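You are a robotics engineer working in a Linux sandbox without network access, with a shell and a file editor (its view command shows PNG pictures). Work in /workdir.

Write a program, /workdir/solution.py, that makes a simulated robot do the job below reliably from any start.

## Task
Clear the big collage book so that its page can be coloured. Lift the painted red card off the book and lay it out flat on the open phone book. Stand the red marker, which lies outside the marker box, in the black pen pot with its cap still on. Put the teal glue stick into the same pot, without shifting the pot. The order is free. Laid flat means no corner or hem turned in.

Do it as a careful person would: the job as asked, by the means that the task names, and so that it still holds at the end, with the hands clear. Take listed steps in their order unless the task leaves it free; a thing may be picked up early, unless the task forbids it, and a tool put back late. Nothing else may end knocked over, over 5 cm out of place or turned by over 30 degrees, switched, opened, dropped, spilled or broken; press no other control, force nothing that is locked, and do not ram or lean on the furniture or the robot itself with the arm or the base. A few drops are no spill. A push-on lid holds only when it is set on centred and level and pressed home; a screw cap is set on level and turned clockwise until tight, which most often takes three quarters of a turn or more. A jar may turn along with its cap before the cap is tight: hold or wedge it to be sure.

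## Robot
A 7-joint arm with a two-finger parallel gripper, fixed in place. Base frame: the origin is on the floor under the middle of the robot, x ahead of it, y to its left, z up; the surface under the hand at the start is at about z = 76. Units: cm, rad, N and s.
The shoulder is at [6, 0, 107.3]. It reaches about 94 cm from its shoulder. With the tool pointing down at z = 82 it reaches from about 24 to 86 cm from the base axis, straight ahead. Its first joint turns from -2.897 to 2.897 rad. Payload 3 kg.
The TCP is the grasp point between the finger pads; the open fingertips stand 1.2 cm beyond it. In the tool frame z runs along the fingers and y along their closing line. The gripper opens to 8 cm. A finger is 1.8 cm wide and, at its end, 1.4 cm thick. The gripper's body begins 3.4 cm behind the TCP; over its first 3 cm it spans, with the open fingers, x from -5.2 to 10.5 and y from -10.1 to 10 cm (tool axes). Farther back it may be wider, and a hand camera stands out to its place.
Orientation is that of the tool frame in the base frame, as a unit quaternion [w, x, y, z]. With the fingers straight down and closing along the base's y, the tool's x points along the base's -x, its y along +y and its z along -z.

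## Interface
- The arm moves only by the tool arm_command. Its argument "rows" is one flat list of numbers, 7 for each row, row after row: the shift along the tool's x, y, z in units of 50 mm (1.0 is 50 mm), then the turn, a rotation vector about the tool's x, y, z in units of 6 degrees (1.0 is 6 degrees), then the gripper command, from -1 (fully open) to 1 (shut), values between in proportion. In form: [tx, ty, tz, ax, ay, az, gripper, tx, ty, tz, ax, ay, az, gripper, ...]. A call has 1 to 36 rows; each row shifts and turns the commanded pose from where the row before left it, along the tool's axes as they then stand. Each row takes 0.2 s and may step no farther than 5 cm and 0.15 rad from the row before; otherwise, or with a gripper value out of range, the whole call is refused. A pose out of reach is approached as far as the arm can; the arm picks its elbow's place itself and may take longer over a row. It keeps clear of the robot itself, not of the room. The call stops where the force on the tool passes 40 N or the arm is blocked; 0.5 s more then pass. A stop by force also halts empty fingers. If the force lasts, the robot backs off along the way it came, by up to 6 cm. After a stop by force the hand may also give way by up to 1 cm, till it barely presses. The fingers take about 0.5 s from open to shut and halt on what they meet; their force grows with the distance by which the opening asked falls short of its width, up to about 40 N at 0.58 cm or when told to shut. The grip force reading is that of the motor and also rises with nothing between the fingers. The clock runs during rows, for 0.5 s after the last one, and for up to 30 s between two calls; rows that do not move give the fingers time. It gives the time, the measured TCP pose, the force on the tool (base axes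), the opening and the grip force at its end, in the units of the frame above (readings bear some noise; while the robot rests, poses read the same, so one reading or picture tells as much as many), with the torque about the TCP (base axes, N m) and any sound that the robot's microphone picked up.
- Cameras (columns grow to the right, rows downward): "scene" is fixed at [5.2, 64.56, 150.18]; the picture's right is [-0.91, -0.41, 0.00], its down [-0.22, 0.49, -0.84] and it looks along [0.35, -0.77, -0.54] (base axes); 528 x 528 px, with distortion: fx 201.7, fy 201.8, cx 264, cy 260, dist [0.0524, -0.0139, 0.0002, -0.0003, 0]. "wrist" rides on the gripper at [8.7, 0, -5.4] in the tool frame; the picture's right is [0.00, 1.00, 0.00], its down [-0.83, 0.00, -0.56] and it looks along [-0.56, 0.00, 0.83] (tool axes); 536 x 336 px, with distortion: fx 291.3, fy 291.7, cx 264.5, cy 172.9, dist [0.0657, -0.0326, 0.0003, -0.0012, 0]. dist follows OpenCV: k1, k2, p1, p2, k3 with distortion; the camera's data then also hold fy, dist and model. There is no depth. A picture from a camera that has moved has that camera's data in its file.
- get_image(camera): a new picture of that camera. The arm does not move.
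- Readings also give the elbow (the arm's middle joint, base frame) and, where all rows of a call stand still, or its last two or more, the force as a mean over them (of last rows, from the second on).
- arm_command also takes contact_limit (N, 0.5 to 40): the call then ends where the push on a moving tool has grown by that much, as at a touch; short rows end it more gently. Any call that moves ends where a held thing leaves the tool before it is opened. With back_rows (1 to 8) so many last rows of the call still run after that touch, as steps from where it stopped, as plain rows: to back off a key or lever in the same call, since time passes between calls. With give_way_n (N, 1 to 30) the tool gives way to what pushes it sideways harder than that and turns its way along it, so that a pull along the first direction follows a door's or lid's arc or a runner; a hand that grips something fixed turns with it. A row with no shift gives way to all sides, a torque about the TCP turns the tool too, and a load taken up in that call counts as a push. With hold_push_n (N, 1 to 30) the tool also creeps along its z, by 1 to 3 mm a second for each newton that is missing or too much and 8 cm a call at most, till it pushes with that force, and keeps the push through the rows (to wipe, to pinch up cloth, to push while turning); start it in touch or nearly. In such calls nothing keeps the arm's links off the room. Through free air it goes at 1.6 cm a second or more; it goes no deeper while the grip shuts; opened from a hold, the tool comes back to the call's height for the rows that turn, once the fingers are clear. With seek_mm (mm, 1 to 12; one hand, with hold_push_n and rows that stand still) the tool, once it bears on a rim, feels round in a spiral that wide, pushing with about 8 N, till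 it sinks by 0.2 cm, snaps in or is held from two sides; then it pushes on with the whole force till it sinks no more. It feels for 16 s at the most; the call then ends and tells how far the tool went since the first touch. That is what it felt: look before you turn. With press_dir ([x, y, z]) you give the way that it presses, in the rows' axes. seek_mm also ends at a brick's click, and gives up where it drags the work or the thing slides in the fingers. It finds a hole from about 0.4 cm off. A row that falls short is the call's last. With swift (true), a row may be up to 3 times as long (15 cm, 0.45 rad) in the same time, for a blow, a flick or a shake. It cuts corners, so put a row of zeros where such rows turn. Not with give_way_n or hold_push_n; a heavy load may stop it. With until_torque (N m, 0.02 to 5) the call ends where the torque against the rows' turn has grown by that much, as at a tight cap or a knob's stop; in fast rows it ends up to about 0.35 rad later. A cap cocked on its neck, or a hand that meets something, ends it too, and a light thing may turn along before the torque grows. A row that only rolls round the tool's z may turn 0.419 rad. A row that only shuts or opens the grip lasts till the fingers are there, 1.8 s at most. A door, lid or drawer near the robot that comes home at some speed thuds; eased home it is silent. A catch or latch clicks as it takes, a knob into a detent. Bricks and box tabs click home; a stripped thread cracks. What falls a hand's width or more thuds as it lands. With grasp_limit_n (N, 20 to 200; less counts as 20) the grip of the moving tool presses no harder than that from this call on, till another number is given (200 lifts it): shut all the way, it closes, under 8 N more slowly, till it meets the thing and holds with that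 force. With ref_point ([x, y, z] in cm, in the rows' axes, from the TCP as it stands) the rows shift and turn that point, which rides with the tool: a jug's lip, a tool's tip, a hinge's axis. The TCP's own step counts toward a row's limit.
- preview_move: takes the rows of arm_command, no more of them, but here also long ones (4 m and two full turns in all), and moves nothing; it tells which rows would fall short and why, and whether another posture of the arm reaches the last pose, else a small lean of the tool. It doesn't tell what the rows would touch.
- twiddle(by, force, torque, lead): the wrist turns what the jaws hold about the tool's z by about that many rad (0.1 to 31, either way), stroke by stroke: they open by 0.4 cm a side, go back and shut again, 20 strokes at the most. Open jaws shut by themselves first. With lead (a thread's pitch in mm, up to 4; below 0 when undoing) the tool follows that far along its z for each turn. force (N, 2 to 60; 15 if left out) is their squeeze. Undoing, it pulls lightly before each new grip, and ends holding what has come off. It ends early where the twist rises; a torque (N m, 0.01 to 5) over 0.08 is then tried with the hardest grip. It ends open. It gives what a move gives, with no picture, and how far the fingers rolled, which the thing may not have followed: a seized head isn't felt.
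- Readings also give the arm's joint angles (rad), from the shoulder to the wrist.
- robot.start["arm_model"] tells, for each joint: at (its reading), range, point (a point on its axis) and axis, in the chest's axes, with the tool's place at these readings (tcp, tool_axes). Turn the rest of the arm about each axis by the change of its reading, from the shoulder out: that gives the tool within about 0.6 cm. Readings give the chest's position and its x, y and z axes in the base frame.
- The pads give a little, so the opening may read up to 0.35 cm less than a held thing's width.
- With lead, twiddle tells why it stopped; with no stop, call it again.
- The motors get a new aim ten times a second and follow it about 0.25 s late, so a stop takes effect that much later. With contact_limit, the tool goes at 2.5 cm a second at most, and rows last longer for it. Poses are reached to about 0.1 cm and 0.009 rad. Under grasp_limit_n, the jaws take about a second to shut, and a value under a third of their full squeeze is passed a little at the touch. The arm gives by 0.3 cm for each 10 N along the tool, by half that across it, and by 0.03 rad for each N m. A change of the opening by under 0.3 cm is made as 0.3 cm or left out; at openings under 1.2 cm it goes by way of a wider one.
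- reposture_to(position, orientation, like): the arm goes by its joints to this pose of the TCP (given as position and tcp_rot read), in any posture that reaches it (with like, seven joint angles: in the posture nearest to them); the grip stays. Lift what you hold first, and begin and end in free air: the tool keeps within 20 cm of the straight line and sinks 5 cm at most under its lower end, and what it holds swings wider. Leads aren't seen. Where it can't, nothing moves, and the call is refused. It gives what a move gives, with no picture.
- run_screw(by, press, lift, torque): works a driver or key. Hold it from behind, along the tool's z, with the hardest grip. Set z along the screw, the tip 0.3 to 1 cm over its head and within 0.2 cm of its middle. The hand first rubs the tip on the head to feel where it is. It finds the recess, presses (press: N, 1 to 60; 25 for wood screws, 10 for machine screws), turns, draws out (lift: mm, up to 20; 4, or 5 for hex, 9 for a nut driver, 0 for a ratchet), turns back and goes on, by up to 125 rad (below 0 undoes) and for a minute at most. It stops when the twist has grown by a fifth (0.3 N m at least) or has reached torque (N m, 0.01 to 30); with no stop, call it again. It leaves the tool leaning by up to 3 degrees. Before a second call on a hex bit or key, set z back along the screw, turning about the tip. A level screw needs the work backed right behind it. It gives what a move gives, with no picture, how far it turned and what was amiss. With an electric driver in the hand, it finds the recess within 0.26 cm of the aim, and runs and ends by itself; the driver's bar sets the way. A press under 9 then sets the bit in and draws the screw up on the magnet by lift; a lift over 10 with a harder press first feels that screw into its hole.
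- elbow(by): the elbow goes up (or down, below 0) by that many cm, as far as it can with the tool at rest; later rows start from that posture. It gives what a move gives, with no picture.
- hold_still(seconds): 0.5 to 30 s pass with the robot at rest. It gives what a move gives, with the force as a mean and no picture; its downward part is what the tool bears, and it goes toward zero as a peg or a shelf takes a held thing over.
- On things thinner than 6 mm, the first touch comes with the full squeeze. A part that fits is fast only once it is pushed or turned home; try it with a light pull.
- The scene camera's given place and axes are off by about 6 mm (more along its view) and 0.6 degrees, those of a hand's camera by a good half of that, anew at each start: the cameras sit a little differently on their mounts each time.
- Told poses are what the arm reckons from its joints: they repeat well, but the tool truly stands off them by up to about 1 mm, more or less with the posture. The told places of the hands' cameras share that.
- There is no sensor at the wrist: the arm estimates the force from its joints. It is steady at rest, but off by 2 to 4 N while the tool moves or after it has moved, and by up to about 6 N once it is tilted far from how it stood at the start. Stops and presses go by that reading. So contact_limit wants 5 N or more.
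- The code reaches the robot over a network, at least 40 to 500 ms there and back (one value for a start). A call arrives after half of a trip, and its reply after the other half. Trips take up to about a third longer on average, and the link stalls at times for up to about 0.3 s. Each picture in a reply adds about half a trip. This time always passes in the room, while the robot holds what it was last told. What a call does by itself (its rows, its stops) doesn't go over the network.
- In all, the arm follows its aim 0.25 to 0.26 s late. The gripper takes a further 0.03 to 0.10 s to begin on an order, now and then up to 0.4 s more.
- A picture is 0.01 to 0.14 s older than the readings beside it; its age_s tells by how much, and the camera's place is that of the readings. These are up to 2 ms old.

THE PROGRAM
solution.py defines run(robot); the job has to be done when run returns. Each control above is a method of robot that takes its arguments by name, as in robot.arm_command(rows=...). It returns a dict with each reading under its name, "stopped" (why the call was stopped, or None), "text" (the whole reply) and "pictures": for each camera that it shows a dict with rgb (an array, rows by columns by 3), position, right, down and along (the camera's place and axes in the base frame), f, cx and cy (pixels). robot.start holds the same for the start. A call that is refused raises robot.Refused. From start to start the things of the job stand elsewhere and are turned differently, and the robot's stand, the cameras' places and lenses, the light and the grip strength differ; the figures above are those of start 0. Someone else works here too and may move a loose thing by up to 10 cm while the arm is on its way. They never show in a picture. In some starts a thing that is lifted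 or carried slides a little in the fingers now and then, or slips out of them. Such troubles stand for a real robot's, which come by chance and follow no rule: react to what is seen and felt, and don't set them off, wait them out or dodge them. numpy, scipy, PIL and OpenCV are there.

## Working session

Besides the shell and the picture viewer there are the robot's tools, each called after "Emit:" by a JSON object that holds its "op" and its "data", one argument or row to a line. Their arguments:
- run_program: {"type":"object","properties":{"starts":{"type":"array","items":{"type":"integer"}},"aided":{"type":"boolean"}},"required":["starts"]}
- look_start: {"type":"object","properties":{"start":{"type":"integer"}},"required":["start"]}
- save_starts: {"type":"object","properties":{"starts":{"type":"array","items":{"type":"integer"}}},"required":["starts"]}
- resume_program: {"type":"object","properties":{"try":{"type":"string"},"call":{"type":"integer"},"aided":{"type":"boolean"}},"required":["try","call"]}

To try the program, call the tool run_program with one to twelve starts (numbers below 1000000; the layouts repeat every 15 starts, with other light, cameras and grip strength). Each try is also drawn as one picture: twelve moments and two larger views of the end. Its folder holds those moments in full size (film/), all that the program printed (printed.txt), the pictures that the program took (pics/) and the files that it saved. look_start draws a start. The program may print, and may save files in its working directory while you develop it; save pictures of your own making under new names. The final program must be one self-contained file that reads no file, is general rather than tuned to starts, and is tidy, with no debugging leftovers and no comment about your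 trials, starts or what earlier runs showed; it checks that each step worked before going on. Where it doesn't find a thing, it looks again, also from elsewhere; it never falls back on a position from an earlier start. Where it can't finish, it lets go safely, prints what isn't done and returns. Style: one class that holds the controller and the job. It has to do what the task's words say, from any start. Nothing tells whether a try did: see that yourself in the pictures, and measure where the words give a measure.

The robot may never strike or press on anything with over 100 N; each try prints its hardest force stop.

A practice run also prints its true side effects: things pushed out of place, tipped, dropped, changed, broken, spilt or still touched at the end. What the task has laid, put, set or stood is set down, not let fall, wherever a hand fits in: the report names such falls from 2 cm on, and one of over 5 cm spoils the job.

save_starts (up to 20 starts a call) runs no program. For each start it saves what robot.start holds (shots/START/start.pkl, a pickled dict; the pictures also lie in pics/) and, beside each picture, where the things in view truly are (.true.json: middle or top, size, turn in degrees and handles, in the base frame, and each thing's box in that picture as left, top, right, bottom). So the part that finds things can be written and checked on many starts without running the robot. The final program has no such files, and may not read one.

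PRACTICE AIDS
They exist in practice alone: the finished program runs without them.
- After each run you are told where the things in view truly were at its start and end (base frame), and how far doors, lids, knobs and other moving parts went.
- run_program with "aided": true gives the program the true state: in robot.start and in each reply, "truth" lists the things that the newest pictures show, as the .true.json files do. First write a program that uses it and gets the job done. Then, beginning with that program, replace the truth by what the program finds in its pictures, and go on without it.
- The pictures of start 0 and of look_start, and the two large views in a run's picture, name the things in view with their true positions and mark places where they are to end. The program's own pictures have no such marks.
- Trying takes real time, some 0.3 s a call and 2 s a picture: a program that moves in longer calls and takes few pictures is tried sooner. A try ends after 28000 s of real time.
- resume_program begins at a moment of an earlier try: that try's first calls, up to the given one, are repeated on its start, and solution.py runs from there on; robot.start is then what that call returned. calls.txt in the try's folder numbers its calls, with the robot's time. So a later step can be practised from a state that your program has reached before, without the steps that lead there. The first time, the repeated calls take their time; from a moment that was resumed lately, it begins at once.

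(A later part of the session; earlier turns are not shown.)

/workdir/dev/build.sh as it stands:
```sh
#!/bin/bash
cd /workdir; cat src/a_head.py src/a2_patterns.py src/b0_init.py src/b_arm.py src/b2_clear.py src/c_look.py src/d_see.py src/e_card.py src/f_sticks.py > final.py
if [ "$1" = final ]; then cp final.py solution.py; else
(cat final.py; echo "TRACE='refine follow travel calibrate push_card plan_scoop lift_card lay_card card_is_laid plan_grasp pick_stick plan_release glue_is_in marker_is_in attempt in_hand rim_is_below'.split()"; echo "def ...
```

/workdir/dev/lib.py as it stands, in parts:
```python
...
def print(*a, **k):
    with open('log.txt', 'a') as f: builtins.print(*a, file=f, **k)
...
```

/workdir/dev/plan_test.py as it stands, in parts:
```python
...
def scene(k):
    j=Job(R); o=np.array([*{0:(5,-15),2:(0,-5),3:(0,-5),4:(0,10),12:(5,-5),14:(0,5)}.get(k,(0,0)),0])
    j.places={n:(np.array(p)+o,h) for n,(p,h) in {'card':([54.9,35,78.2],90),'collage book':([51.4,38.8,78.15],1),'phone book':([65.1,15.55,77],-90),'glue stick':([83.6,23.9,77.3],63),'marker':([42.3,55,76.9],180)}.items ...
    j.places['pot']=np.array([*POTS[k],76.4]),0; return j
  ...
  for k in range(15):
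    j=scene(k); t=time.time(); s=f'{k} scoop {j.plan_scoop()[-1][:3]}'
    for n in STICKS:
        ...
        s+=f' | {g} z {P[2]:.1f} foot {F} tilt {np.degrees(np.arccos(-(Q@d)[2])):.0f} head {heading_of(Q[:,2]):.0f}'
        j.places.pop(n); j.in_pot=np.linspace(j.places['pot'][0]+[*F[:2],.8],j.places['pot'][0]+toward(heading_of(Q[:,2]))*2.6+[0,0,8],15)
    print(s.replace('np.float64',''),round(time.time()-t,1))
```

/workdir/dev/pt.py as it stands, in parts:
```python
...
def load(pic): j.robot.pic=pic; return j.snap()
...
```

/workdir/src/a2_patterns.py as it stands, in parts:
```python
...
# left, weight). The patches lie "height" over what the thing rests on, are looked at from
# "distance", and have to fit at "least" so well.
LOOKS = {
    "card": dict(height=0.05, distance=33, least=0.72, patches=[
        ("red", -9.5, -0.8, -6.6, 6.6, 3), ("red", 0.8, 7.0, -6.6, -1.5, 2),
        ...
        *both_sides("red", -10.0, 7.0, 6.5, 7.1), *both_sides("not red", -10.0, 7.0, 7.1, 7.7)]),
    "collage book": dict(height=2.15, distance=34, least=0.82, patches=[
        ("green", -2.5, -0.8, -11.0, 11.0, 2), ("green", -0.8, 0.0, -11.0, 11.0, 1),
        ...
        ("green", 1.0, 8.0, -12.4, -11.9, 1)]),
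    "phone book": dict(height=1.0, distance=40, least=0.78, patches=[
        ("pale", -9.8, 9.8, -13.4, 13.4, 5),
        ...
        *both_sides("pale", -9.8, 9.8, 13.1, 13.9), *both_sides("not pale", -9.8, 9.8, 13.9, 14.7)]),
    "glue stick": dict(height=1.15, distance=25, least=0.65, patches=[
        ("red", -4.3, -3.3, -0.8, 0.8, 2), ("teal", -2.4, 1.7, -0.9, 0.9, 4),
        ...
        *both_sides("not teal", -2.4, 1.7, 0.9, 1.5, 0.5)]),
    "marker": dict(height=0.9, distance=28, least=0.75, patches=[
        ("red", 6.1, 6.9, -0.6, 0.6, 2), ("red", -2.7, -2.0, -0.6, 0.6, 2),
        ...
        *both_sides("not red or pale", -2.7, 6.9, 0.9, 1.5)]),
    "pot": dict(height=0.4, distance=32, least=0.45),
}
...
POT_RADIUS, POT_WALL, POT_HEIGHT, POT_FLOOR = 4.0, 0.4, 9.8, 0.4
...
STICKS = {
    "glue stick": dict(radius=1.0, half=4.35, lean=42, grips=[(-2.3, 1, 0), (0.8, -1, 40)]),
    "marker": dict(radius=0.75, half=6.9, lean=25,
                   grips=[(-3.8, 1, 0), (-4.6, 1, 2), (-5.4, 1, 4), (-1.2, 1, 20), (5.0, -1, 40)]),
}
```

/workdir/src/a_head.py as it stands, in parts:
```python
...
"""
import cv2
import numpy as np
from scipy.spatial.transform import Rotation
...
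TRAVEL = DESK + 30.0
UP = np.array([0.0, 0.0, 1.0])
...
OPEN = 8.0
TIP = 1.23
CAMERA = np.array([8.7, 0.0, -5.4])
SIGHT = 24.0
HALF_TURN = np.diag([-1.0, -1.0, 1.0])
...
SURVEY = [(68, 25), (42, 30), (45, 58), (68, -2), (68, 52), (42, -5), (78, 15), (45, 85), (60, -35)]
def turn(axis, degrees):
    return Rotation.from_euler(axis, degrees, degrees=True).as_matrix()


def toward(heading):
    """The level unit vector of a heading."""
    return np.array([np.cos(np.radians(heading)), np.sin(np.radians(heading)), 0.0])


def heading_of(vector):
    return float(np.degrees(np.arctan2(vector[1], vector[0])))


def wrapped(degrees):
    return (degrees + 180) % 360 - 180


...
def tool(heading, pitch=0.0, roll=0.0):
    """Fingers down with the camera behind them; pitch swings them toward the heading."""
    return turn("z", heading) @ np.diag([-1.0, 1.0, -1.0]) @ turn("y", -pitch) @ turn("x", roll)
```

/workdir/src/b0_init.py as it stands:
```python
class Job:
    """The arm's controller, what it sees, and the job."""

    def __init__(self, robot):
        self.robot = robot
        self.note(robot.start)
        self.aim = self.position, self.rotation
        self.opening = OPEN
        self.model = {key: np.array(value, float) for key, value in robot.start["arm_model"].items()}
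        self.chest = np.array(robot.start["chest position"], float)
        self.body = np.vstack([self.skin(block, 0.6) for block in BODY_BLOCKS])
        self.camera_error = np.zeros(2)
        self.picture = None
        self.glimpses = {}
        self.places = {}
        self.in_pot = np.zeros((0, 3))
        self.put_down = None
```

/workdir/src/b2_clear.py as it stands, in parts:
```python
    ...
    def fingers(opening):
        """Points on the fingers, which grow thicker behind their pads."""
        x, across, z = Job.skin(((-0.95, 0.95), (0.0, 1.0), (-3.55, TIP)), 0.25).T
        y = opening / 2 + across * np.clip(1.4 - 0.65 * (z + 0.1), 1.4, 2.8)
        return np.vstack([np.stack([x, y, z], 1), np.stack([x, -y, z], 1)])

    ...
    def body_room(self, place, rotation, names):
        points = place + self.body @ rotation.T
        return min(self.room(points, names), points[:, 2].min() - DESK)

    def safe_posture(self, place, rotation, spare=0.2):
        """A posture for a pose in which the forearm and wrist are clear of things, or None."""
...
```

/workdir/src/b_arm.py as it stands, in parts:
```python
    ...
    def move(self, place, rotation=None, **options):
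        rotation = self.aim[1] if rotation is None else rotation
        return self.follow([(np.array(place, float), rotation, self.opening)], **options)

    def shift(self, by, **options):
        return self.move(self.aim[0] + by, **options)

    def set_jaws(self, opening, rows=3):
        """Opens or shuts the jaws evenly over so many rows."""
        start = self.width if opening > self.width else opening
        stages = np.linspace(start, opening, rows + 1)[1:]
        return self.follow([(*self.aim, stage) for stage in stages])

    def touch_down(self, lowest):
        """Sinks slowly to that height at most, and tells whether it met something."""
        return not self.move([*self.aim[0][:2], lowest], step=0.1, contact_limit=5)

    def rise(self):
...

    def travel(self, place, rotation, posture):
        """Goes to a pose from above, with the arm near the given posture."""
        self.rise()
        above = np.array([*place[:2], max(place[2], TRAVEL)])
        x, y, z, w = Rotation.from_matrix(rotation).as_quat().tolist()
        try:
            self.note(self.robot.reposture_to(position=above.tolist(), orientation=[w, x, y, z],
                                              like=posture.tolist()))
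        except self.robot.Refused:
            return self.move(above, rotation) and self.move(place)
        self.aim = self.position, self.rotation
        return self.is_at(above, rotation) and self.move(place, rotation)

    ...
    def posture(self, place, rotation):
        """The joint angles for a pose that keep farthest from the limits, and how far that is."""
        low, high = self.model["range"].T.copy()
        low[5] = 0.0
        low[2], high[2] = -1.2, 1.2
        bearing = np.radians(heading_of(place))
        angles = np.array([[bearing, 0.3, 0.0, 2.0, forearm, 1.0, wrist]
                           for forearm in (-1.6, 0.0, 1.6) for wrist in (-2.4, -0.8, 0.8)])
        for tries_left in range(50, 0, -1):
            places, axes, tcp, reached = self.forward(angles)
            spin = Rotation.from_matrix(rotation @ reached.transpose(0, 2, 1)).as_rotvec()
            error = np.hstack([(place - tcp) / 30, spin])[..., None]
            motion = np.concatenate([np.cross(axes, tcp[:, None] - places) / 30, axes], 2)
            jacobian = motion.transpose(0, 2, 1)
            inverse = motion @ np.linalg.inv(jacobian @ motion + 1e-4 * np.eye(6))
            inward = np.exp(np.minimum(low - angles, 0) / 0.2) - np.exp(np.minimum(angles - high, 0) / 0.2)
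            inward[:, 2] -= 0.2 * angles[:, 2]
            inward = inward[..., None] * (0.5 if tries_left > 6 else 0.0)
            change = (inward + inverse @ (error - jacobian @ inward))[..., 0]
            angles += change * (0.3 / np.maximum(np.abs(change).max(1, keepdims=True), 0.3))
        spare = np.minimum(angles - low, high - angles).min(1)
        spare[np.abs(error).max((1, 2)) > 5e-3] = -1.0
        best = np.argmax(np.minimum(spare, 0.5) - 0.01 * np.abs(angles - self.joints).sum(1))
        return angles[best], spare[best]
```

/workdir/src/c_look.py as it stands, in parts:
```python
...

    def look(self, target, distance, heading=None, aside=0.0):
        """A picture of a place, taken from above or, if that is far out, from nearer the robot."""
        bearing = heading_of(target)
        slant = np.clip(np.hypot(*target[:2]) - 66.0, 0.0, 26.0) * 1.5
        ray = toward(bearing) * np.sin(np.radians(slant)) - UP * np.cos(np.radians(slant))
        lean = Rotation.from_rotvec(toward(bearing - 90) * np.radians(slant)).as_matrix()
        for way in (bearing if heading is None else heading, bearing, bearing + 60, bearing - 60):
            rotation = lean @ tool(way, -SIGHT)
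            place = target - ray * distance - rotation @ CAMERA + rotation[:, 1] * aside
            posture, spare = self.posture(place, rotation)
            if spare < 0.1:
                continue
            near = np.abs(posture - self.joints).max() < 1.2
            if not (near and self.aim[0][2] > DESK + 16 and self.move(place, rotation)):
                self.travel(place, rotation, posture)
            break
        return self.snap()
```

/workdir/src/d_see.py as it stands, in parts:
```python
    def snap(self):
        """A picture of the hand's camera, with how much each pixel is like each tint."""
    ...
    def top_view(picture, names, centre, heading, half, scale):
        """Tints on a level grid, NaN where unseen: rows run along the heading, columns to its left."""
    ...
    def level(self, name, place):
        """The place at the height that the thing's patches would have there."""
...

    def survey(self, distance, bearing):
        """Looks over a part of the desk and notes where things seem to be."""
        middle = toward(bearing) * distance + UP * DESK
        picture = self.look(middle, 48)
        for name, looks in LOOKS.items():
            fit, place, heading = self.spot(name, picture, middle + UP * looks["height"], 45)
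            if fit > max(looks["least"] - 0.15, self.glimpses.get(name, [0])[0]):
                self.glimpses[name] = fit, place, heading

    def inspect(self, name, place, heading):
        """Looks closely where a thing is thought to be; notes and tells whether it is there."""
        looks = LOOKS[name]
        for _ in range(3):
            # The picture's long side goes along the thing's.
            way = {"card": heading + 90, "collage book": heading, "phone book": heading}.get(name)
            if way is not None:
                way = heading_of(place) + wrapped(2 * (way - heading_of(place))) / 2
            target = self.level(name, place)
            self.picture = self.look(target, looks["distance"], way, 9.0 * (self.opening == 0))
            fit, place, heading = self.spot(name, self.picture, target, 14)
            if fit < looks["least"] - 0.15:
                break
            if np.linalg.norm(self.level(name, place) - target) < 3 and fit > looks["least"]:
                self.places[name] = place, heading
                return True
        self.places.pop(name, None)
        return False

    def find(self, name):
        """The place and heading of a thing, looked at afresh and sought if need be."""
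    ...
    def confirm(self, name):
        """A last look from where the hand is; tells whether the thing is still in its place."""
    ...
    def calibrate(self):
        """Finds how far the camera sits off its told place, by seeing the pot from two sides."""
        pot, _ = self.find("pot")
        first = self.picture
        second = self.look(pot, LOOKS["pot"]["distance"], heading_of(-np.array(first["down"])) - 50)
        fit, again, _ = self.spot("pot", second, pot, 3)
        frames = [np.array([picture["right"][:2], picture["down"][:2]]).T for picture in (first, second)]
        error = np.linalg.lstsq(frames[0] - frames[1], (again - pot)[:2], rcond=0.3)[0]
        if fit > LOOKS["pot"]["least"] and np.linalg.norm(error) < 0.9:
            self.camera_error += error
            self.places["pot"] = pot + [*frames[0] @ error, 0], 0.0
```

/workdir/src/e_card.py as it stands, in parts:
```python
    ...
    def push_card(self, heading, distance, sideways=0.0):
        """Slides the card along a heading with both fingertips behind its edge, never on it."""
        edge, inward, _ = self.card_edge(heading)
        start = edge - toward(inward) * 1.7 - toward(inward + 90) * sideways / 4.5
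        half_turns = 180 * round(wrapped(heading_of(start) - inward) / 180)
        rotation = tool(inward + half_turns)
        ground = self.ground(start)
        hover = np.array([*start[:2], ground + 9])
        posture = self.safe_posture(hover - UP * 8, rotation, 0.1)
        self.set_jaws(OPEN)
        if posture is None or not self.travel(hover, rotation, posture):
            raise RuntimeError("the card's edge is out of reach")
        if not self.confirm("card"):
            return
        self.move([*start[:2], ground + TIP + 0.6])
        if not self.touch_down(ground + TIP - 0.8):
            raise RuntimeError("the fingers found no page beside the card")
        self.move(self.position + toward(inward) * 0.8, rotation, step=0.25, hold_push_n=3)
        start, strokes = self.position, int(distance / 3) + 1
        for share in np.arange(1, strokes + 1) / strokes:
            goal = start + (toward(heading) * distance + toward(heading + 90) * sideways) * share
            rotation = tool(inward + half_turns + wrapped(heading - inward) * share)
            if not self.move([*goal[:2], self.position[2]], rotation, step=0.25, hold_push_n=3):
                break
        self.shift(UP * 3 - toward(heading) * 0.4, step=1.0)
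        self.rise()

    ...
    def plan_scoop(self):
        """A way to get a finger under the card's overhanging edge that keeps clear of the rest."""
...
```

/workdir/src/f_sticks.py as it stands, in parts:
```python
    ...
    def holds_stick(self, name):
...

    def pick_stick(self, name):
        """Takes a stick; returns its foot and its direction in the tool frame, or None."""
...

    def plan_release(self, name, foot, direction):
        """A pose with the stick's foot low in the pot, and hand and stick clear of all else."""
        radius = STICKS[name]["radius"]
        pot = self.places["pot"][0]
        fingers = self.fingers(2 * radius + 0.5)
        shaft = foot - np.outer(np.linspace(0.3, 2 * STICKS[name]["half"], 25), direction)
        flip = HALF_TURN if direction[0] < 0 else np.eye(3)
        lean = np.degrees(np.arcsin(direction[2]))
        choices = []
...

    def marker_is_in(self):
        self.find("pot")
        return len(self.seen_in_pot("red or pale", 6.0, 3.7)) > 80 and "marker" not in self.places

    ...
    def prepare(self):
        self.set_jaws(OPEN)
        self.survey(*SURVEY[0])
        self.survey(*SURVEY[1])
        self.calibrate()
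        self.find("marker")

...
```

View /workdir/dev/m.png

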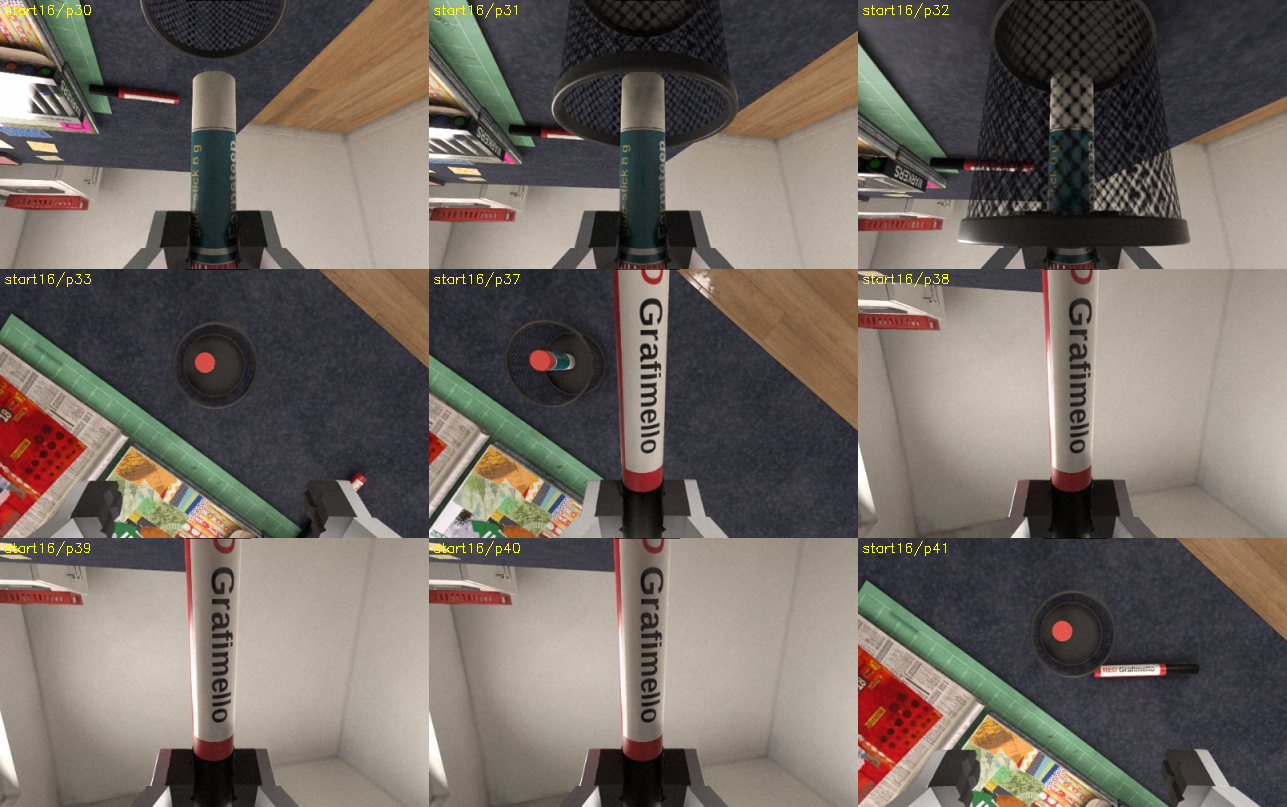

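```bash
cd /workdir; python3 - <<'E'
def sub(f,*pairs):
    s=open('src/'+f).read()
    for a,b in zip(pairs[::2],pairs[1::2]):
        assert s.count(a)==1,(f,a,s.count(a)); s=s.replace(a,b)
    open('src/'+f,'w').write(s)
open('dev/sub.py','w').write('''def sub(f,*pairs):
    s=open('/workdir/src/'+f).read()
    for a,b in zip(pairs[::2],pairs[1::2]):
        assert s.count(a)==1,(f,a,s.count(a)); s=s.replace(a,b)
    open('/workdir/src/'+f,'w').write(s)
''')
sub('b_arm.py',"        low[5] = 0.0\n","        low[3], low[5] = 0.7, 0.0\n",
"""        above = np.array([*place[:2], max(place[2], TRAVEL)])
""","""        for height in TRAVEL - np.arange(0, 10, 3):
            above = np.array([*place[:2], max(place[2], height)])
            if self.posture(above, rotation)[1] > 0.05:
                break
""")
sub('a2_patterns.py',"distance=33, least=0.72","distance=33, hint=0.57, least=0.72","distance=34, least=0.82","distance=34, hint=0.7, least=0.82",
"distance=40, least=0.78","distance=40, hint=0.62, least=0.78","distance=25, least=0.65","distance=25, hint=0.55, least=0.65",
"distance=28, least=0.75","distance=28, hint=0.7, least=0.78","distance=32, least=0.45","distance=32, hint=0.3, least=0.45",
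'''# "distance", and have to fit at "least" so well.''','''# "distance", and have to fit at "least" so well; a fit above "hint" is worth a closer look.''')
sub('d_see.py','max(looks["least"] - 0.15, self','max(looks["hint"], self',
"""            if fit < looks["least"] - 0.15:
                break
            if np.linalg.norm(self.level(name, place) - target) < 3 and fit > looks["least"]:
                self.places[name] = place, heading
                return True
""","""            centred = np.linalg.norm(self.level(name, place) - target) < 3
            if centred and fit > looks["least"]:
                self.places[name] = place, heading
                return True
            if fit < looks["hint"] or centred and again:
                break
""","        for _ in range(3):\n            # The picture's","        for again in range(3):\n            # The picture's",
"9.0 * (self.opening == 0)","10.0 * (self.opening == 0)",
"""heading_of(-np.array(first["down"])) - 50)""","""heading_of(pot) + 90)""")
sub('c_look.py',"for way in (bearing if heading is None else heading, bearing, bearing + 60, bearing - 60):",
"wanted = bearing if heading is None else heading\n        for way in (wanted, wanted - 180, bearing, bearing + 60, bearing - 60):")
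sub('e_card.py',"""        half_turns = 180 * round(wrapped(heading_of(start) - inward) / 180)
        rotation = tool(inward + half_turns)
        ground = self.ground(start)
        hover = np.array([*start[:2], ground + 9])
        posture = self.safe_posture(hover - UP * 8, rotation, 0.1)
        self.set_jaws(OPEN)
        if posture is None or not self.travel(hover, rotation, posture):
            raise RuntimeError("the card's edge is out of reach")
        if not self.confirm("card"):
            return
        self.move([*start[:2], ground + TIP + 0.6])
        if not self.touch_down(ground + TIP - 0.8):
            raise RuntimeError("the fingers found no page beside the card")
        self.move(self.position + toward(inward) * 0.8, rotation, step=0.25, hold_push_n=3)
        start, strokes = self.position, int(distance / 3) + 1
        for share in np.arange(1, strokes + 1) / strokes:
            goal = start + (toward(heading) * distance + toward(heading + 90) * sideways) * share
            rotation = tool(inward + half_turns + wrapped(heading - inward) * share)
            if not self.move([*goal[:2], self.position[2]], rotation, step=0.25, hold_push_n=3):
                break
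""","""        start[2] = self.ground(start)
        outward = inward + 180 * round(wrapped(heading_of(start) - inward) / 180)
        for lean in range(0, 30, 4):
            rotation = tool(outward, lean)
            corner = rotation @ [0.9, 0, TIP]
            place = start - toward(outward) * 0.9 - corner
            posture = self.safe_posture(place, rotation, 0.25)
            if posture is not None:
                break
        self.set_jaws(OPEN)
        if posture is None or not self.travel(place + UP * 8, rotation, posture):
            raise RuntimeError("the card's edge is out of reach")
        if not self.confirm("card"):
            return
        self.move(place + UP * 0.6)
        if not self.touch_down(place[2] - 0.8):
            raise RuntimeError("the fingers found no page beside the card")
        pressing = dict(step=0.25, hold_push_n=3, press_dir=(rotation.T @ -UP).tolist())
        self.move(self.position + toward(inward) * 0.8, rotation, **pressing)
        start, strokes = self.position, int(distance / 3) + 1
        for share in np.arange(1, strokes + 1) / strokes:
            goal = start + (toward(heading) * distance + toward(heading + 90) * sideways) * share
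            rotation = tool(outward + wrapped(heading - inward) * share, lean)
            if not self.move([*goal[:2], self.position[2]], rotation, **pressing):
                break
""")
s=open('src/f_sticks.py').read()
a=s.index("    def plan_release"); b=s.index("    def marker_is_in")
s=s[:a]+'''    def ways_in(self, name, foot, direction):
        """Poses at heading 0 with the foot low in the pot and the hand clear of it, with a cost."""
        radius = STICKS[name]["radius"]
        pot = self.places["pot"][0]
        flip = HALF_TURN if direction[0] < 0 else np.eye(3)
        upright = 90 - np.degrees(np.arcsin(direction[2]))
        for tilt in (8, 13, 18, 23):
            rotation = tool(0, upright - tilt) @ flip
            shaft = np.outer(np.linspace(-0.3, -2 * STICKS[name]["half"], 25), rotation @ direction)
            hand = (np.vstack([self.fingers(2 * radius + 0.5), self.body]) - foot) @ rotation.T
            for ahead, aside in itertools.product(np.arange(-2.2, 1.0, 0.4), (-1.4, 0.0, 1.4)):
                for drop in np.arange(0.2, 4.5, 0.2):
                    low = pot + [ahead, aside, drop + radius * np.sin(np.radians(tilt))]
                    play = self.room(low + shaft, ["pot"]) - radius
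                    if play < 0.35:
                        break
                    room = self.room(low + hand, ["pot"])
                    if room > 0.4:
                        cost = (drop + 2 * max(0.9 - play, 0) + max(1.0 - room, 0) / 2
                                + max(upright - tilt - 55, 0) / 40)
                        yield cost, low - pot - rotation @ foot, rotation, low - pot + shaft
                        break

    def plan_release(self, name, foot, direction):
        """The best way into the pot that keeps clear of what stands in it and round it."""
        pot = self.places["pot"][0]
        inside = self.glue_in_pot() if name == "marker" else None
        poses = []
        for cost, offset, rotation, shaft in self.ways_in(name, foot, direction):
            for heading in range(0, 360, 15):
                spin, crowding = turn("z", heading), 0.0
                if inside is not None:
                    apart = (pot + shaft @ spin.T)[:, None] - inside
                    apart[..., 2] = np.maximum(apart[..., 2], 0)
                    gap = np.linalg.norm(apart, axis=2).min() - sum(s["radius"] for s in STICKS.values())
                    crowding = 3 * max(0.9 - gap, 0)
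                awkward = abs(abs(wrapped(heading - heading_of(pot))) - 70) / 300
                poses.append((cost + crowding + awkward, heading, pot + spin @ offset, spin @ rotation))
        refused = []
        for _, heading, place, rotation in sorted(poses, key=lambda pose: pose[0]):
            if refused.count(heading) < 4:
                if self.body_room(place, rotation, set(self.places) - {name, "pot"}) > 1.0:
                    posture = self.safe_posture(place, rotation, 0.25)
                    if posture is not None:
                        return place, rotation, posture
                refused.append(heading)
        raise RuntimeError(f"there is no room to put the {name} into the pot")

    def pot_stick(self, name):
        self.find("pot")
        held = self.pick_stick(name)
        for _ in range(3):
            if not (held and self.holds_stick(name)):
                return
            self.find("pot")
            place, rotation, posture = self.plan_release(name, *held)
            if not (self.travel(place + UP * (POT_HEIGHT + 2), rotation, posture) and self.holds_stick(name)):
                continue
            self.snap()
            if self.move(place + UP * 5, contact_limit=6):
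                self.snap()
                self.move(place, step=0.3, contact_limit=6)
            self.snap()
            if self.position[2] < place[2] + 1.5 and self.holds_stick(name):
                break
            self.rise()
        else:
            raise RuntimeError(f"something is in the way of the {name}")
        self.set_jaws(2 * STICKS[name]["radius"] + 0.5, rows=4)
        self.put_down = None
        self.places.pop(name)
        self.shift(UP * 2.5, step=0.5)
        self.set_jaws(2 * STICKS[name]["radius"] + 2)
        self.shift(UP * 3 - rotation[:, 2] * 2, step=1.0)

    def seen_in_pot(self, tint, height, radius):
        """Where a tint shows inside the pot, taken to lie at that height over its floor."""
        centre, cells = self.places["pot"][0] + UP * height, int(radius / 0.1)
        view = self.top_view(self.picture, [tint], centre, 0, (cells, cells), 0.1)[tint]
        offsets = (np.argwhere(view > 0.5) - cells) * 0.1
        return centre + np.c_[offsets, np.zeros(len(offsets))][np.hypot(*offsets.T) < radius]

    def glue_in_pot(self):
        """Points along the glue stick as the last picture of the pot shows it in there, or None."""
        cap, body, knob = (self.seen_in_pot(tint, height, radius) for tint, height, radius in
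                           (("pale", 1.5, 3.4), ("teal", 4.5, 3.4), ("red", 8.0, 3.7)))
        if len(body) + len(knob) < 80:
            return None
        parts = [np.median(part, 0) for part in (cap, body, knob) if len(part) > 30]
        floor = self.places["pot"][0][2]
        return np.linspace([*parts[0][:2], floor + 0.8], [*parts[-1][:2], floor + 8.0], 15)

    def glue_is_in(self):
        self.find("pot")
        return self.glue_in_pot() is not None

'''+s[b:]
s=s.replace("        self.survey(*SURVEY[0])\n        self.survey(*SURVEY[1])\n","        for view in SURVEY[:3]:\n            self.survey(*view)\n")
open('src/f_sticks.py','w').write(s)
sub('a_head.py',"import cv2\n","import itertools\n\nimport cv2\n")
sub('b0_init.py',"        self.in_pot = np.zeros((0, 3))\n","")
s=open('dev/plan_test.py').read()
s=s.replace("j.in_pot=np.linspace(j.places['pot'][0]+[*F[:2],.8],j.places['pot'][0]+toward(heading_of(Q[:,2]))*2.6+[0,0,8],15)","j.glue_in_pot=lambda F=F:np.linspace(j.places['pot'][0]+[*F[:2],.8],j.places['pot'][0]+[*F[:2],8],15)").replace("{j.plan_scoop()[-1][:3]}","{np.array(j.plan_scoop()[-1][:3])}")
open('dev/plan_test.py','w').write(s)
E
sed -i "s/glue_is_in marker_is_in attempt in_hand/glue_is_in marker_is_in in_hand/" dev/build.sh; dev/build.sh; time python3 dev/plan_test.py
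cat > dev/t6.py <<'E'
exec(open('dev/plan_test.py').read().split("if __name__")[0])
for k in range(15):
  j=scene(k); t=j.places['pot'][0]; b=heading_of(t); s=''
  for d in (-90,-60,0,60,90,120):
    R_=tool(b+d,-SIGHT); s+=f' {d}:{j.posture(t+UP*32-R_@CAMERA,R_)[1]:.2f}'
  st=j.places['collage book'][0]+[22.5,1.1,0]
  for lean in range(0,30,4):
    R_=tool(1,lean); p=st-[.9,0,0]-R_@[.9,0,TIP]; s+=f' L{lean}:{j.posture(p,R_)[1]:.2f}'
  print(k,s)
E
python3 dev/t6.py
```

```text
0 scoop [-0.  0.  0.] | [-2.3, 1, 42, False] z 85.7 foot [1.56 0.9  2.99] tilt 23 head -150 | [-3.8, 1, 11, False] z 87.6 foot [-1.71  0.17  0.5 ] tilt 8 head -60 1.2
1 scoop [4. 0. 0.] | [-2.3, 1, 42, False] z 85.7 foot [ 0.47 -1.74  2.99] tilt 23 head 105 | [-3.8, 1, 11, False] z 87.6 foot [1.13 0.85 0.5 ] tilt 8 head 135 0.6
2 scoop [-0.  0.  0.] | [-2.3, 1, 42, False] z 85.7 foot [ 0.9  -1.56  2.99] tilt 23 head 120 | [-3.8, 1, 11, False] z 87.6 foot [0.87 1.11 0.5 ] tilt 8 head 150 0.5
3 scoop [-0.  0.  0.] | [-2.3, 1, 42, False] z 85.7 foot [1.8  0.   2.99] tilt 23 head 180 | [-3.8, 1, 11, False] z 87.6 foot [-1.7  -0.28  0.5 ] tilt 8 head -45 0.9
4 scoop [-0.  0.  0.] | [-2.3, 1, 42, False] z 85.7 foot [ 1.27 -1.27  2.99] tilt 23 head 135 | [-3.8, 1, 11, False] z 87.6 foot [-1.91  0.51  0.5 ] tilt 8 head -60 0.6
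5 scoop [-5.5  0.   1. ] | [-2.3, 1, 42, False] z 85.7 foot [ 0.9  -1.56  2.99] tilt 23 head 120 | [-3.8, 1, 11, False] z 87.6 foot [-1.4 -0.2  0.5] tilt 8 head 90 0.6
6 scoop [-0.  0.  0.] | [-2.3, 1, 42, False] z 85.7 foot [ 1.27 -1.27  2.99] tilt 23 head 135 | [-3.8, 1, 11, False] z 87.6 foot [-1.3  -0.56  0.5 ] tilt 8 head 105 0.5
7 scoop [-0.  0.  1.] | [-2.3, 1, 42, False] z 85.7 foot [ 0.9  -1.56  2.99] tilt 23 head 120 | [-3.8, 1, 11, False] z 87.6 foot [0.87 1.11 0.5 ] tilt 8 head 150 0.5
8 scoop [-0.  0.  0.] | [-2.3, 1, 42, False] z 85.7 foot [ 0.   -1.8   2.99] tilt 23 head 90 | [-3.8, 1, 11, False] z 87.6 foot [1.31 0.53 0.5 ] tilt 8 head 120 0.5
9 scoop [2. 0. 0.] | [-2.3, 1, 42, False] z 85.7 foot [ 0.47 -1.74  2.99] tilt 23 head 105 | [-3.8, 1, 11, False] z 87.6 foot [-1.4   0.17  0.5 ] tilt 8 head 75 0.5
10 scoop [-0.  0.  0.] | [-2.3, 1, 42, False] z 85.7 foot [ 1.27 -1.27  2.99] tilt 23 head 135 | [-3.8, 1, 11, False] z 87.6 foot [-1.3  -0.56  0.5 ] tilt 8 head 105 0.5
11 scoop [-0.  0.  1.] | [-2.3, 1, 42, False] z 85.7 foot [ 0.9  -1.56  2.99] tilt 23 head 120 | [-4.6, 1, 7, False] z 88.1 foot [-1.71 -0.99  0.37] tilt 13 head 75 0.5
12 scoop [-0.  0.  0.] | [-2.3, 1, 42, False] z 85.7 foot [ 0.   -1.8   2.99] tilt 23 head 90 | [-3.8, 1, 11, False] z 87.6 foot [-1.31  0.53  0.5 ] tilt 8 head 60 0.5
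13 scoop [-0.  0.  0.] | [-2.3, 1, 42, False] z 85.7 foot [1.8  0.   2.99] tilt 23 head 180 | [-3.8, 1, 11, False] z 87.6 foot [-1.7  -0.28  0.5 ] tilt 8 head -45 0.9
14 scoop [-0.  0.  0.] | [-2.3, 1, 42, False] z 85.7 foot [ 0.47 -1.74  2.99] tilt 23 head 105 | [-3.8, 1, 11, False] z 87.6 foot [-1.4   0.17  0.5 ] tilt 8 head 75 0.6
0  -90:0.17 -60:0.35 0:0.54 60:0.40 90:0.23 120:0.03 L0:0.38 L4:0.49 L8:0.59 L12:0.61 L16:0.51 L20:0.45 L24:0.39 L28:0.36
1  -90:0.50 -60:0.73 0:0.98 60:0.79 90:0.58 120:0.35 L0:0.19 L4:0.33 L8:0.44 L12:0.53 L16:0.59 L20:0.50 L24:0.49 L28:0.45
2  -90:0.59 -60:0.82 0:1.10 60:0.91 90:0.69 120:0.45 L0:0.44 L4:0.54 L8:0.63 L12:0.61 L16:0.51 L20:0.48 L24:0.43 L28:0.40
3  -90:0.21 -60:0.40 0:0.60 60:0.46 90:0.28 120:0.08 L0:0.44 L4:0.54 L8:0.63 L12:0.61 L16:0.51 L20:0.48 L24:0.43 L28:0.40
4  -90:0.35 -60:0.56 0:0.79 60:0.64 90:0.45 120:0.23 L0:-1.00 L4:-1.00 L8:-1.00 L12:-1.00 L16:-0.01 L20:0.16 L24:0.27 L28:0.34
5  -90:0.75 -60:1.01 0:1.02 60:1.09 90:0.84 120:0.59 L0:0.19 L4:0.33 L8:0.44 L12:0.53 L16:0.59 L20:0.50 L24:0.49 L28:0.45
6  -90:0.30 -60:0.50 0:0.70 60:0.55 90:0.36 120:0.15 L0:0.19 L4:0.33 L8:0.44 L12:0.53 L16:0.59 L20:0.50 L24:0.49 L28:0.45
7  -90:0.92 -60:1.10 0:0.73 60:1.02 90:1.04 120:0.76 L0:0.19 L4:0.33 L8:0.44 L12:0.53 L16:0.59 L20:0.50 L24:0.49 L28:0.45
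8  -90:0.43 -60:0.64 0:0.87 60:0.69 90:0.48 120:0.26 L0:0.19 L4:0.33 L8:0.44 L12:0.53 L16:0.59 L20:0.50 L24:0.49 L28:0.45
9  -90:0.57 -60:0.79 0:1.05 60:0.85 90:0.63 120:0.40 L0:0.19 L4:0.33 L8:0.44 L12:0.53 L16:0.59 L20:0.50 L24:0.49 L28:0.45
10  -90:0.30 -60:0.50 0:0.71 60:0.55 90:0.36 120:0.15 L0:0.19 L4:0.33 L8:0.44 L12:0.53 L16:0.59 L20:0.50 L24:0.49 L28:0.45
11  -90:0.90 -60:1.00 0:0.58 60:0.91 90:1.13 120:0.83 L0:0.19 L4:0.33 L8:0.44 L12:0.53 L16:0.59 L20:0.50 L24:0.49 L28:0.45
12  -90:0.54 -60:0.77 0:1.01 60:0.80 90:0.59 120:0.35 L0:-1.00 L4:0.07 L8:0.25 L12:0.37 L16:0.47 L20:0.53 L24:0.49 L28:0.44
13  -90:0.21 -60:0.39 0:0.60 60:0.46 90:0.28 120:0.08 L0:0.19 L4:0.33 L8:0.44 L12:0.53 L16:0.59 L20:0.50 L24:0.49 L28:0.45
14  -90:0.55 -60:0.78 0:1.03 60:0.84 90:0.62 120:0.38 L0:-1.00 L4:-0.10 L8:0.15 L12:0.29 L16:0.39 L20:0.47 L24:0.51 L28:0.50
real	0m9.927s
user	0m9.964s
sys	0m0.100s
```

```bash
cd /workdir; python3 - <<'E'
import pickle,numpy as np
np.set_printoptions(precision=2,suppress=True)
for s in (16,20,25):
  for k in (2,3):
    p=pickle.load(open(f'runs/020_start{s}/p0{k}.pkl','rb')); print(s,p[0]['position'],np.array(p[0]['right']),np.array(p[0]['down']),p[1])
E
sed -n 1,12p runs/020_start25/calls.txt | cut -c1-200
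```

```text
16 [ 36.43  28.93 108.17] [-0.62  0.78  0.  ] [0.77 0.61 0.18] [40.88 32.57 99.82]
16 [ 36.49  28.9  108.22] [-0.2  -0.98  0.  ] [-0.96  0.19  0.18] [30.77 30.06 99.89]
20 [ 36.92  39.18 108.2 ] [-0.73  0.69 -0.  ] [0.67 0.72 0.17] [40.89 43.37 99.86]
20 [ 36.73  39.23 108.27] [-0.06 -1.    0.  ] [-0.98  0.06  0.18] [31.06 39.58 99.9 ]
25 [ 35.36  18.5  108.35] [-0.47  0.88 -0.  ] [0.87 0.47 0.18] [40.39 21.18 99.98]
25 [ 35.41  18.6  108.35] [-0.47  0.88 -0.  ] [0.87 0.47 0.18] [40.46 21.27 99.98]
1 1.3 s arm_command
2 4.8 s reposture_to
3 5.8 s arm_command
4 6.2 s get_image
5 11.4 s arm_command
6 11.8 s get_image
7 16.4 s arm_command
8 16.8 s get_image
9 18.2 s arm_command
10 18.5 s get_image
11 21.4 s arm_command
12 21.8 s get_image
```

```bash
cd /workdir; python3 - <<'E'
exec(open('dev/sub.py').read())
sub('f_sticks.py',"""                        cost = (drop + 2 * max(0.9 - play, 0) + max(1.0 - room, 0) / 2
                                + max(upright - tilt - 55, 0) / 40)
""","""                        cost = drop + 2 * max(0.9 - play, 0) + max(1.0 - room, 0) / 2 + tilt / 40
""")
E
dev/build.sh; python3 dev/plan_test.py | head -4
```

```text
0 scoop [-0.  0.  0.] | [-2.3, 1, 42, False] z 86.0 foot [ 0.87 -0.5   3.02] tilt 13 head 150 | [-3.8, 1, 11, False] z 87.6 foot [-0.99  1.71  0.5 ] tilt 8 head -105 1.0
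1 scoop [4. 0. 0.] | [-2.3, 1, 42, False] z 86.0 foot [ 0.26 -0.97  3.02] tilt 13 head 105 | [-3.8, 1, 11, False] z 87.6 foot [0.99 1.71 0.5 ] tilt 8 head -165 0.6
2 scoop [-0.  0.  0.] | [-2.3, 1, 42, False] z 86.0 foot [ 0.5  -0.87  3.02] tilt 13 head 120 | [-3.8, 1, 11, False] z 87.6 foot [-1.91  0.51  0.5 ] tilt 8 head 30 0.4
3 scoop [-0.  0.  0.] | [-2.3, 1, 42, False] z 86.0 foot [ 0.87 -0.5   3.02] tilt 13 head 150 | [-3.8, 1, 11, False] z 87.6 foot [-0.99  1.71  0.5 ] tilt 8 head -105 0.9
```

Emit:
{"op": "run_program", "data": {
  "starts": [19,26,27,24],
  "aided": true
}}

```text
start 19: the program ran to its end; ended at 326 s after 165 calls; force stops 0; side effects: none; picture: runs/021_start19/film.png
truly, at the start (base frame, cm): painted red card middle [65.0, 48.2, 78.2], its own corners [[57.8, 58.1, 78.1], [58.0, 38.1, 78.1], [72.2, 38.3, 78.1], [72.0, 58.3, 78.1]], 100% lying open; open phone book top [65.1, 24.6, 77.0], turned -90.0 degrees; red marker middle [41.9, 65.0, 76.9], turned -87.0 degrees; pot top [28.1, 29.7, 76.4], turned 25.0 degrees; teal glue stick middle [83.6, 33.8, 77.3], turned 153.0 degrees; pen pot middle [28.1, 29.7, 80.9], turned 25.0 degrees; rubber brayer middle [59.4, -23.0, 77.2], turned -90.0 degrees; roller of the brayer middle [67.0, -23.0, 77.6], turned to 0.0 degrees (shut 0.0, open 360.0)
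truly, at the end (base frame, cm): painted red card middle [64.9, 24.1, 77.1], its own corners [[74.9, 31.1, 77.0], [54.9, 31.3, 77.0], [54.8, 17.2, 77.0], [74.8, 16.9, 77.0]], 100% lying open; open phone book top [65.1, 24.6, 77.0], turned -90.0 degrees; red marker middle [26.7, 31.4, 82.9], turned -112.0 degrees; pot top [28.1, 29.7, 76.4], turned 25.0 degrees; pen pot middle [28.1, 29.7, 80.9], turned 25.0 degrees; cap of the red marker middle [26.7, 31.4, 88.0], turned -112.0 degrees; knob of the teal glue stick middle [28.9, 29.1, 84.6], turned to 180.1 degrees (shut 0.0, open 720.0); old phone book middle [65.5, 25.5, 77.0], turned -90.0 degrees
truly, parts that move: roller of the brayer turns from 0 (shut) to 360 (open) degrees: 0 at the start, 0 to 0 on the way, 0 at the end; tuck flap of the marker box turns from 0 (shut) to 90 (open) degrees: 94 at the start, 94 to 94 on the way, 94 at the end; quilt page of the glue book turns from 0 (shut) to 180 (open) degrees: -0 at the start, -0 to -0 on the way, -0 at the end; second page of the glue book turns from 0 (shut) to 180 (open) degrees: -0 at the start, -0 to -0 on the way, -0 at the end; third page of the glue book turns from 0 (shut) to 180 (open) degrees: -0 at the start, -0 to -0 on the way, -0 at the end; front half of the glue book turns from 180 (shut) to 0 (open) degrees: -0 at the start, -0 to -0 on the way, -0 at the end; lid of the marker box turns from 0 (shut) to 180 (open) degrees: 74 at the start, 74 to 74.1 on the way, 74.1 at the end; knob of the teal glue stick turns from 0 (shut) to 720 (open) degrees: 180 at the start, 180 to 180.1 on the way, 180.1 at the end

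start 26: the program ran to its end; ended at 311 s after 152 calls; force stops 0; side effects: none; picture: runs/021_start26/film.png
truly, at the start (base frame, cm): painted red card middle [65.0, 38.2, 78.2], its own corners [[57.8, 48.1, 78.1], [58.0, 28.1, 78.1], [72.2, 28.3, 78.1], [72.0, 48.3, 78.1]], 100% lying open; open phone book top [65.1, 14.6, 77.0], turned -90.0 degrees; red marker middle [41.9, 55.0, 76.9], turned -87.0 degrees; pot top [39.7, 47.5, 76.4], turned -80.0 degrees; teal glue stick middle [83.6, 23.8, 77.3], turned 153.0 degrees; pen pot middle [39.7, 47.5, 80.9], turned -80.0 degrees; cap of the green marker middle [52.6, 50.9, 79.0], turned -179.0 degrees; cap of the blue marker middle [54.4, 51.0, 79.0], turned 0.0 degrees; cap of the red marker middle [47.0, 55.0, 77.1], turned -87.0 degrees; cap of the orange marker middle [56.2, 51.0, 79.0], turned 1.0 degrees; green marker middle [52.5, 56.0, 78.9], turned -179.0 degrees; cap of the purple marker middle [58.2, 51.0, 79.0], turned -179.0 degrees; blue marker middle [54.3, 56.1, 79.0], turned 0.0 degrees; orange marker middle [56.1, 56.1, 78.9], turned 1.0 degrees; cap of the brown marker middle [60.0, 51.1, 79.0], turned 0.0 degrees; tuck flap of the marker box middle [61.0, 46.2, 78.8], turned to 94.0 degrees (shut 0.0, open 90.0)
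truly, at the end (base frame, cm): painted red card middle [64.8, 14.3, 77.1], its own corners [[74.9, 21.1, 77.0], [54.9, 21.6, 77.0], [54.6, 7.5, 77.0], [74.6, 6.9, 77.0]], 100% lying open; red marker middle [38.5, 45.6, 82.9], turned 82.0 degrees; pen pot middle [39.7, 47.5, 80.9], turned -79.0 degrees; cap of the red marker middle [38.5, 45.6, 88.0], turned 82.0 degrees; knob of the teal glue stick middle [39.5, 47.6, 84.6], turned to 180.1 degrees (shut 0.0, open 720.0); cap of the green marker middle [52.5, 50.9, 79.0], turned -179.0 degrees; green marker middle [52.5, 56.0, 78.9], turned -179.0 degrees; cap of the blue marker middle [54.4, 51.0, 79.0], turned 0.0 degrees; blue marker middle [54.4, 56.1, 79.0], turned 0.0 degrees; cap of the orange marker middle [56.1, 51.0, 79.0], turned 1.0 degrees; orange marker middle [56.0, 56.1, 78.9], turned 1.0 degrees; cap of the purple marker middle [58.2, 51.0, 79.0], turned -179.0 degrees; purple marker middle [58.1, 56.1, 78.9], turned -179.0 degrees; cap of the brown marker middle [60.1, 51.1, 79.0], turned 0.0 degrees; brown marker middle [60.0, 56.2, 79.0], turned 0.0 degrees; marker box middle [60.8, 55.8, 79.1], turned -88.0 degrees
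truly, parts that move: tuck flap of the marker box turns from 0 (shut) to 90 (open) degrees: 94 at the start, 94 to 94 on the way, 94 at the end; quilt page of the glue book turns from 0 (shut) to 180 (open) degrees: -0 at the start, -0 to -0 on the way, -0 at the end; second page of the glue book turns from 0 (shut) to 180 (open) degrees: -0 at the start, -0 to -0 on the way, -0 at the end; third page of the glue book turns from 0 (shut) to 180 (open) degrees: -0 at the start, -0 to -0 on the way, -0 at the end; lid of the marker box turns from 0 (shut) to 180 (open) degrees: 74 at the start, 74 to 74.1 on the way, 74.1 at the end; knob of the teal glue stick turns from 0 (shut) to 720 (open) degrees: 180 at the start, 180 to 180.1 on the way, 180.1 at the end; stapler arm turns from 0 (shut) to 7 (open) degrees: -0 at the start, -0 to -0 on the way, -0 at the end; knob of the plum glue stick turns from 0 (shut) to 720 (open) degrees: 180 at the start, 180 to 180 on the way, 180 at the end

start 27: the program ran to its end; ended at 302 s after 158 calls; force stops 0; side effects: none; picture: runs/021_start27/film.png
truly, at the start (base frame, cm): painted red card middle [70.0, 33.2, 78.2], its own corners [[62.9, 43.1, 78.1], [63.0, 23.1, 78.1], [77.2, 23.3, 78.1], [77.0, 43.2, 78.1]], 100% lying open; open phone book top [70.1, 9.6, 77.0], turned -90.0 degrees; red marker middle [47.0, 50.0, 76.9], turned -87.0 degrees; pot top [45.8, 15.8, 76.4], turned 27.0 degrees; teal glue stick middle [88.6, 18.8, 77.3], turned 153.0 degrees; pen pot middle [45.8, 15.8, 80.9], turned 27.0 degrees; cap of the red marker middle [52.1, 50.0, 77.1], turned -87.0 degrees
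truly, at the end (base frame, cm): painted red card middle [70.0, 9.0, 77.1], its own corners [[80.2, 15.9, 77.0], [60.2, 16.4, 77.0], [59.9, 2.2, 77.0], [79.8, 1.7, 77.0]], 100% lying open; open phone book top [70.1, 9.6, 77.0], turned -90.0 degrees; red marker middle [47.6, 17.0, 82.7], turned 111.0 degrees; pot top [45.8, 15.8, 76.4], turned 27.0 degrees; teal glue stick middle [45.9, 16.6, 80.8], turned 77.0 degrees; pen pot middle [45.8, 15.8, 80.9], turned 27.0 degrees; cap of the red marker middle [46.9, 18.9, 87.4], turned 111.0 degrees; knob of the teal glue stick middle [45.8, 18.3, 84.1], turned to 180.0 degrees (shut 0.0, open 720.0); cap of the teal glue stick middle [46.1, 15.0, 77.9], turned 77.0 degrees; old phone book middle [70.5, 10.5, 77.0], turned -90.0 degrees; top page of the phone book middle [70.1, 9.5, 77.0], its own corners [[56.4, 19.0, 77.0], [56.1, 0.4, 77.0], [83.8, 0.0, 77.0], [84.1, 18.7, 77.0]], 100% lying open; quilt page of the glue book middle [70.6, 33.6, 78.1], turned to -0.0 degrees (shut 0.0, open 180.0); second page of the glue book middle [70.6, 33.6, 78.0], turned to -0.0 degrees (shut 0.0, open 180.0); third page of the glue book middle [70.6, 33.6, 77.9], turned to -0.0 degrees (shut 0.0, open 180.0); striped paper tape middle [64.5, -2.7, 76.7], turned -90.0 degrees; big glue book middle [71.2, 33.7, 77.1], turned -90.0 degrees
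truly, parts that move: tuck flap of the marker box turns from 0 (shut) to 90 (open) degrees: 94 at the start, 94 to 94 on the way, 94 at the end; quilt page of the glue book turns from 0 (shut) to 180 (open) degrees: -0 at the start, -0 to -0 on the way, -0 at the end; second page of the glue book turns from 0 (shut) to 180 (open) degrees: -0 at the start, -0 to -0 on the way, -0 at the end; third page of the glue book turns from 0 (shut) to 180 (open) degrees: -0 at the start, -0 to -0 on the way, -0 at the end; lid of the marker box turns from 0 (shut) to 180 (open) degrees: 74 at the start, 74 to 74.1 on the way, 74.1 at the end; front half of the glue book turns from 180 (shut) to 0 (open) degrees: -0 at the start, -0 to -0 on the way, -0 at the end; knob of the teal glue stick turns from 0 (shut) to 720 (open) degrees: 180 at the start, 180 to 180 on the way, 180 at the end; knob of the plum glue stick turns from 0 (shut) to 720 (open) degrees: 180 at the start, 180 to 180 on the way, 180 at the end

start 24: the program ran to its end; ended at 341 s after 153 calls; force stops 0; side effects: none; picture: runs/021_start24/film.png
truly, at the start (base frame, cm): painted red card middle [65.0, 38.2, 78.2], its own corners [[57.9, 48.1, 78.1], [58.0, 28.1, 78.1], [72.2, 28.3, 78.1], [72.0, 48.2, 78.1]], 100% lying open; open phone book top [65.1, 14.6, 77.0], turned -90.0 degrees; red marker middle [42.0, 55.0, 76.9], turned -87.0 degrees; teal glue stick middle [83.6, 23.8, 77.3], turned 153.0 degrees; pen pot middle [41.1, 26.5, 80.9], turned -83.0 degrees; striped paper tape middle [59.5, 2.3, 76.7], turned -90.0 degrees; rubber brayer middle [59.4, -33.0, 77.2], turned -90.0 degrees
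truly, at the end (base frame, cm): painted red card middle [64.5, 14.4, 77.1], its own corners [[75.1, 20.6, 77.0], [55.2, 22.3, 77.0], [54.0, 8.1, 77.0], [73.9, 6.4, 77.0]], 100% lying open; open phone book top [65.0, 14.6, 77.0], turned -90.0 degrees; red marker middle [42.2, 26.8, 82.5], turned -20.0 degrees; pot top [41.1, 26.5, 76.4], turned -83.0 degrees; teal glue stick middle [41.4, 25.1, 80.9], turned 93.0 degrees; pen pot middle [41.1, 26.5, 80.9], turned -83.0 degrees; cap of the red marker middle [44.4, 26.1, 87.1], turned -20.0 degrees; knob of the teal glue stick middle [41.4, 25.1, 84.6], turned to 180.1 degrees (shut 0.0, open 720.0); cap of the green marker middle [52.5, 50.9, 79.0], turned -179.0 degrees; cap of the blue marker middle [54.5, 51.0, 79.0], turned 0.0 degrees; tuck flap of the marker box middle [61.0, 46.2, 78.8], turned to 94.0 degrees (shut 0.0, open 90.0); quilt page of the glue book middle [65.6, 38.7, 78.1], turned to -0.0 degrees (shut 0.0, open 180.0); second page of the glue book middle [65.6, 38.7, 78.0], turned to -0.0 degrees (shut 0.0, open 180.0); third page of the glue book middle [65.6, 38.7, 77.9], turned to -0.0 degrees (shut 0.0, open 180.0); cap of the orange marker middle [56.1, 51.0, 79.0], turned 1.0 degrees; big glue book middle [66.3, 38.7, 77.1], turned -90.0 degrees
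truly, parts that move: quilt page of the glue book turns from 0 (shut) to 180 (open) degrees: -0 at the start, -0 to -0 on the way, -0 at the end; second page of the glue book turns from 0 (shut) to 180 (open) degrees: -0 at the start, -0 to -0 on the way, -0 at the end; third page of the glue book turns from 0 (shut) to 180 (open) degrees: -0 at the start, -0 to -0 on the way, -0 at the end; tuck flap of the marker box turns from 0 (shut) to 90 (open) degrees: 94 at the start, 94 to 94 on the way, 94 at the end; lid of the marker box turns from 0 (shut) to 180 (open) degrees: 74 at the start, 74 to 74.1 on the way, 74.1 at the end; knob of the teal glue stick turns from 0 (shut) to 720 (open) degrees: 180 at the start, 180 to 180.1 on the way, 180.1 at the end; stapler arm turns from 0 (shut) to 7 (open) degrees: -0 at the start, -0 to -0 on the way, -0 at the end; knob of the plum glue stick turns from 0 (shut) to 720 (open) degrees: 180 at the start, 180 to 180 on the way, 180 at the end
```

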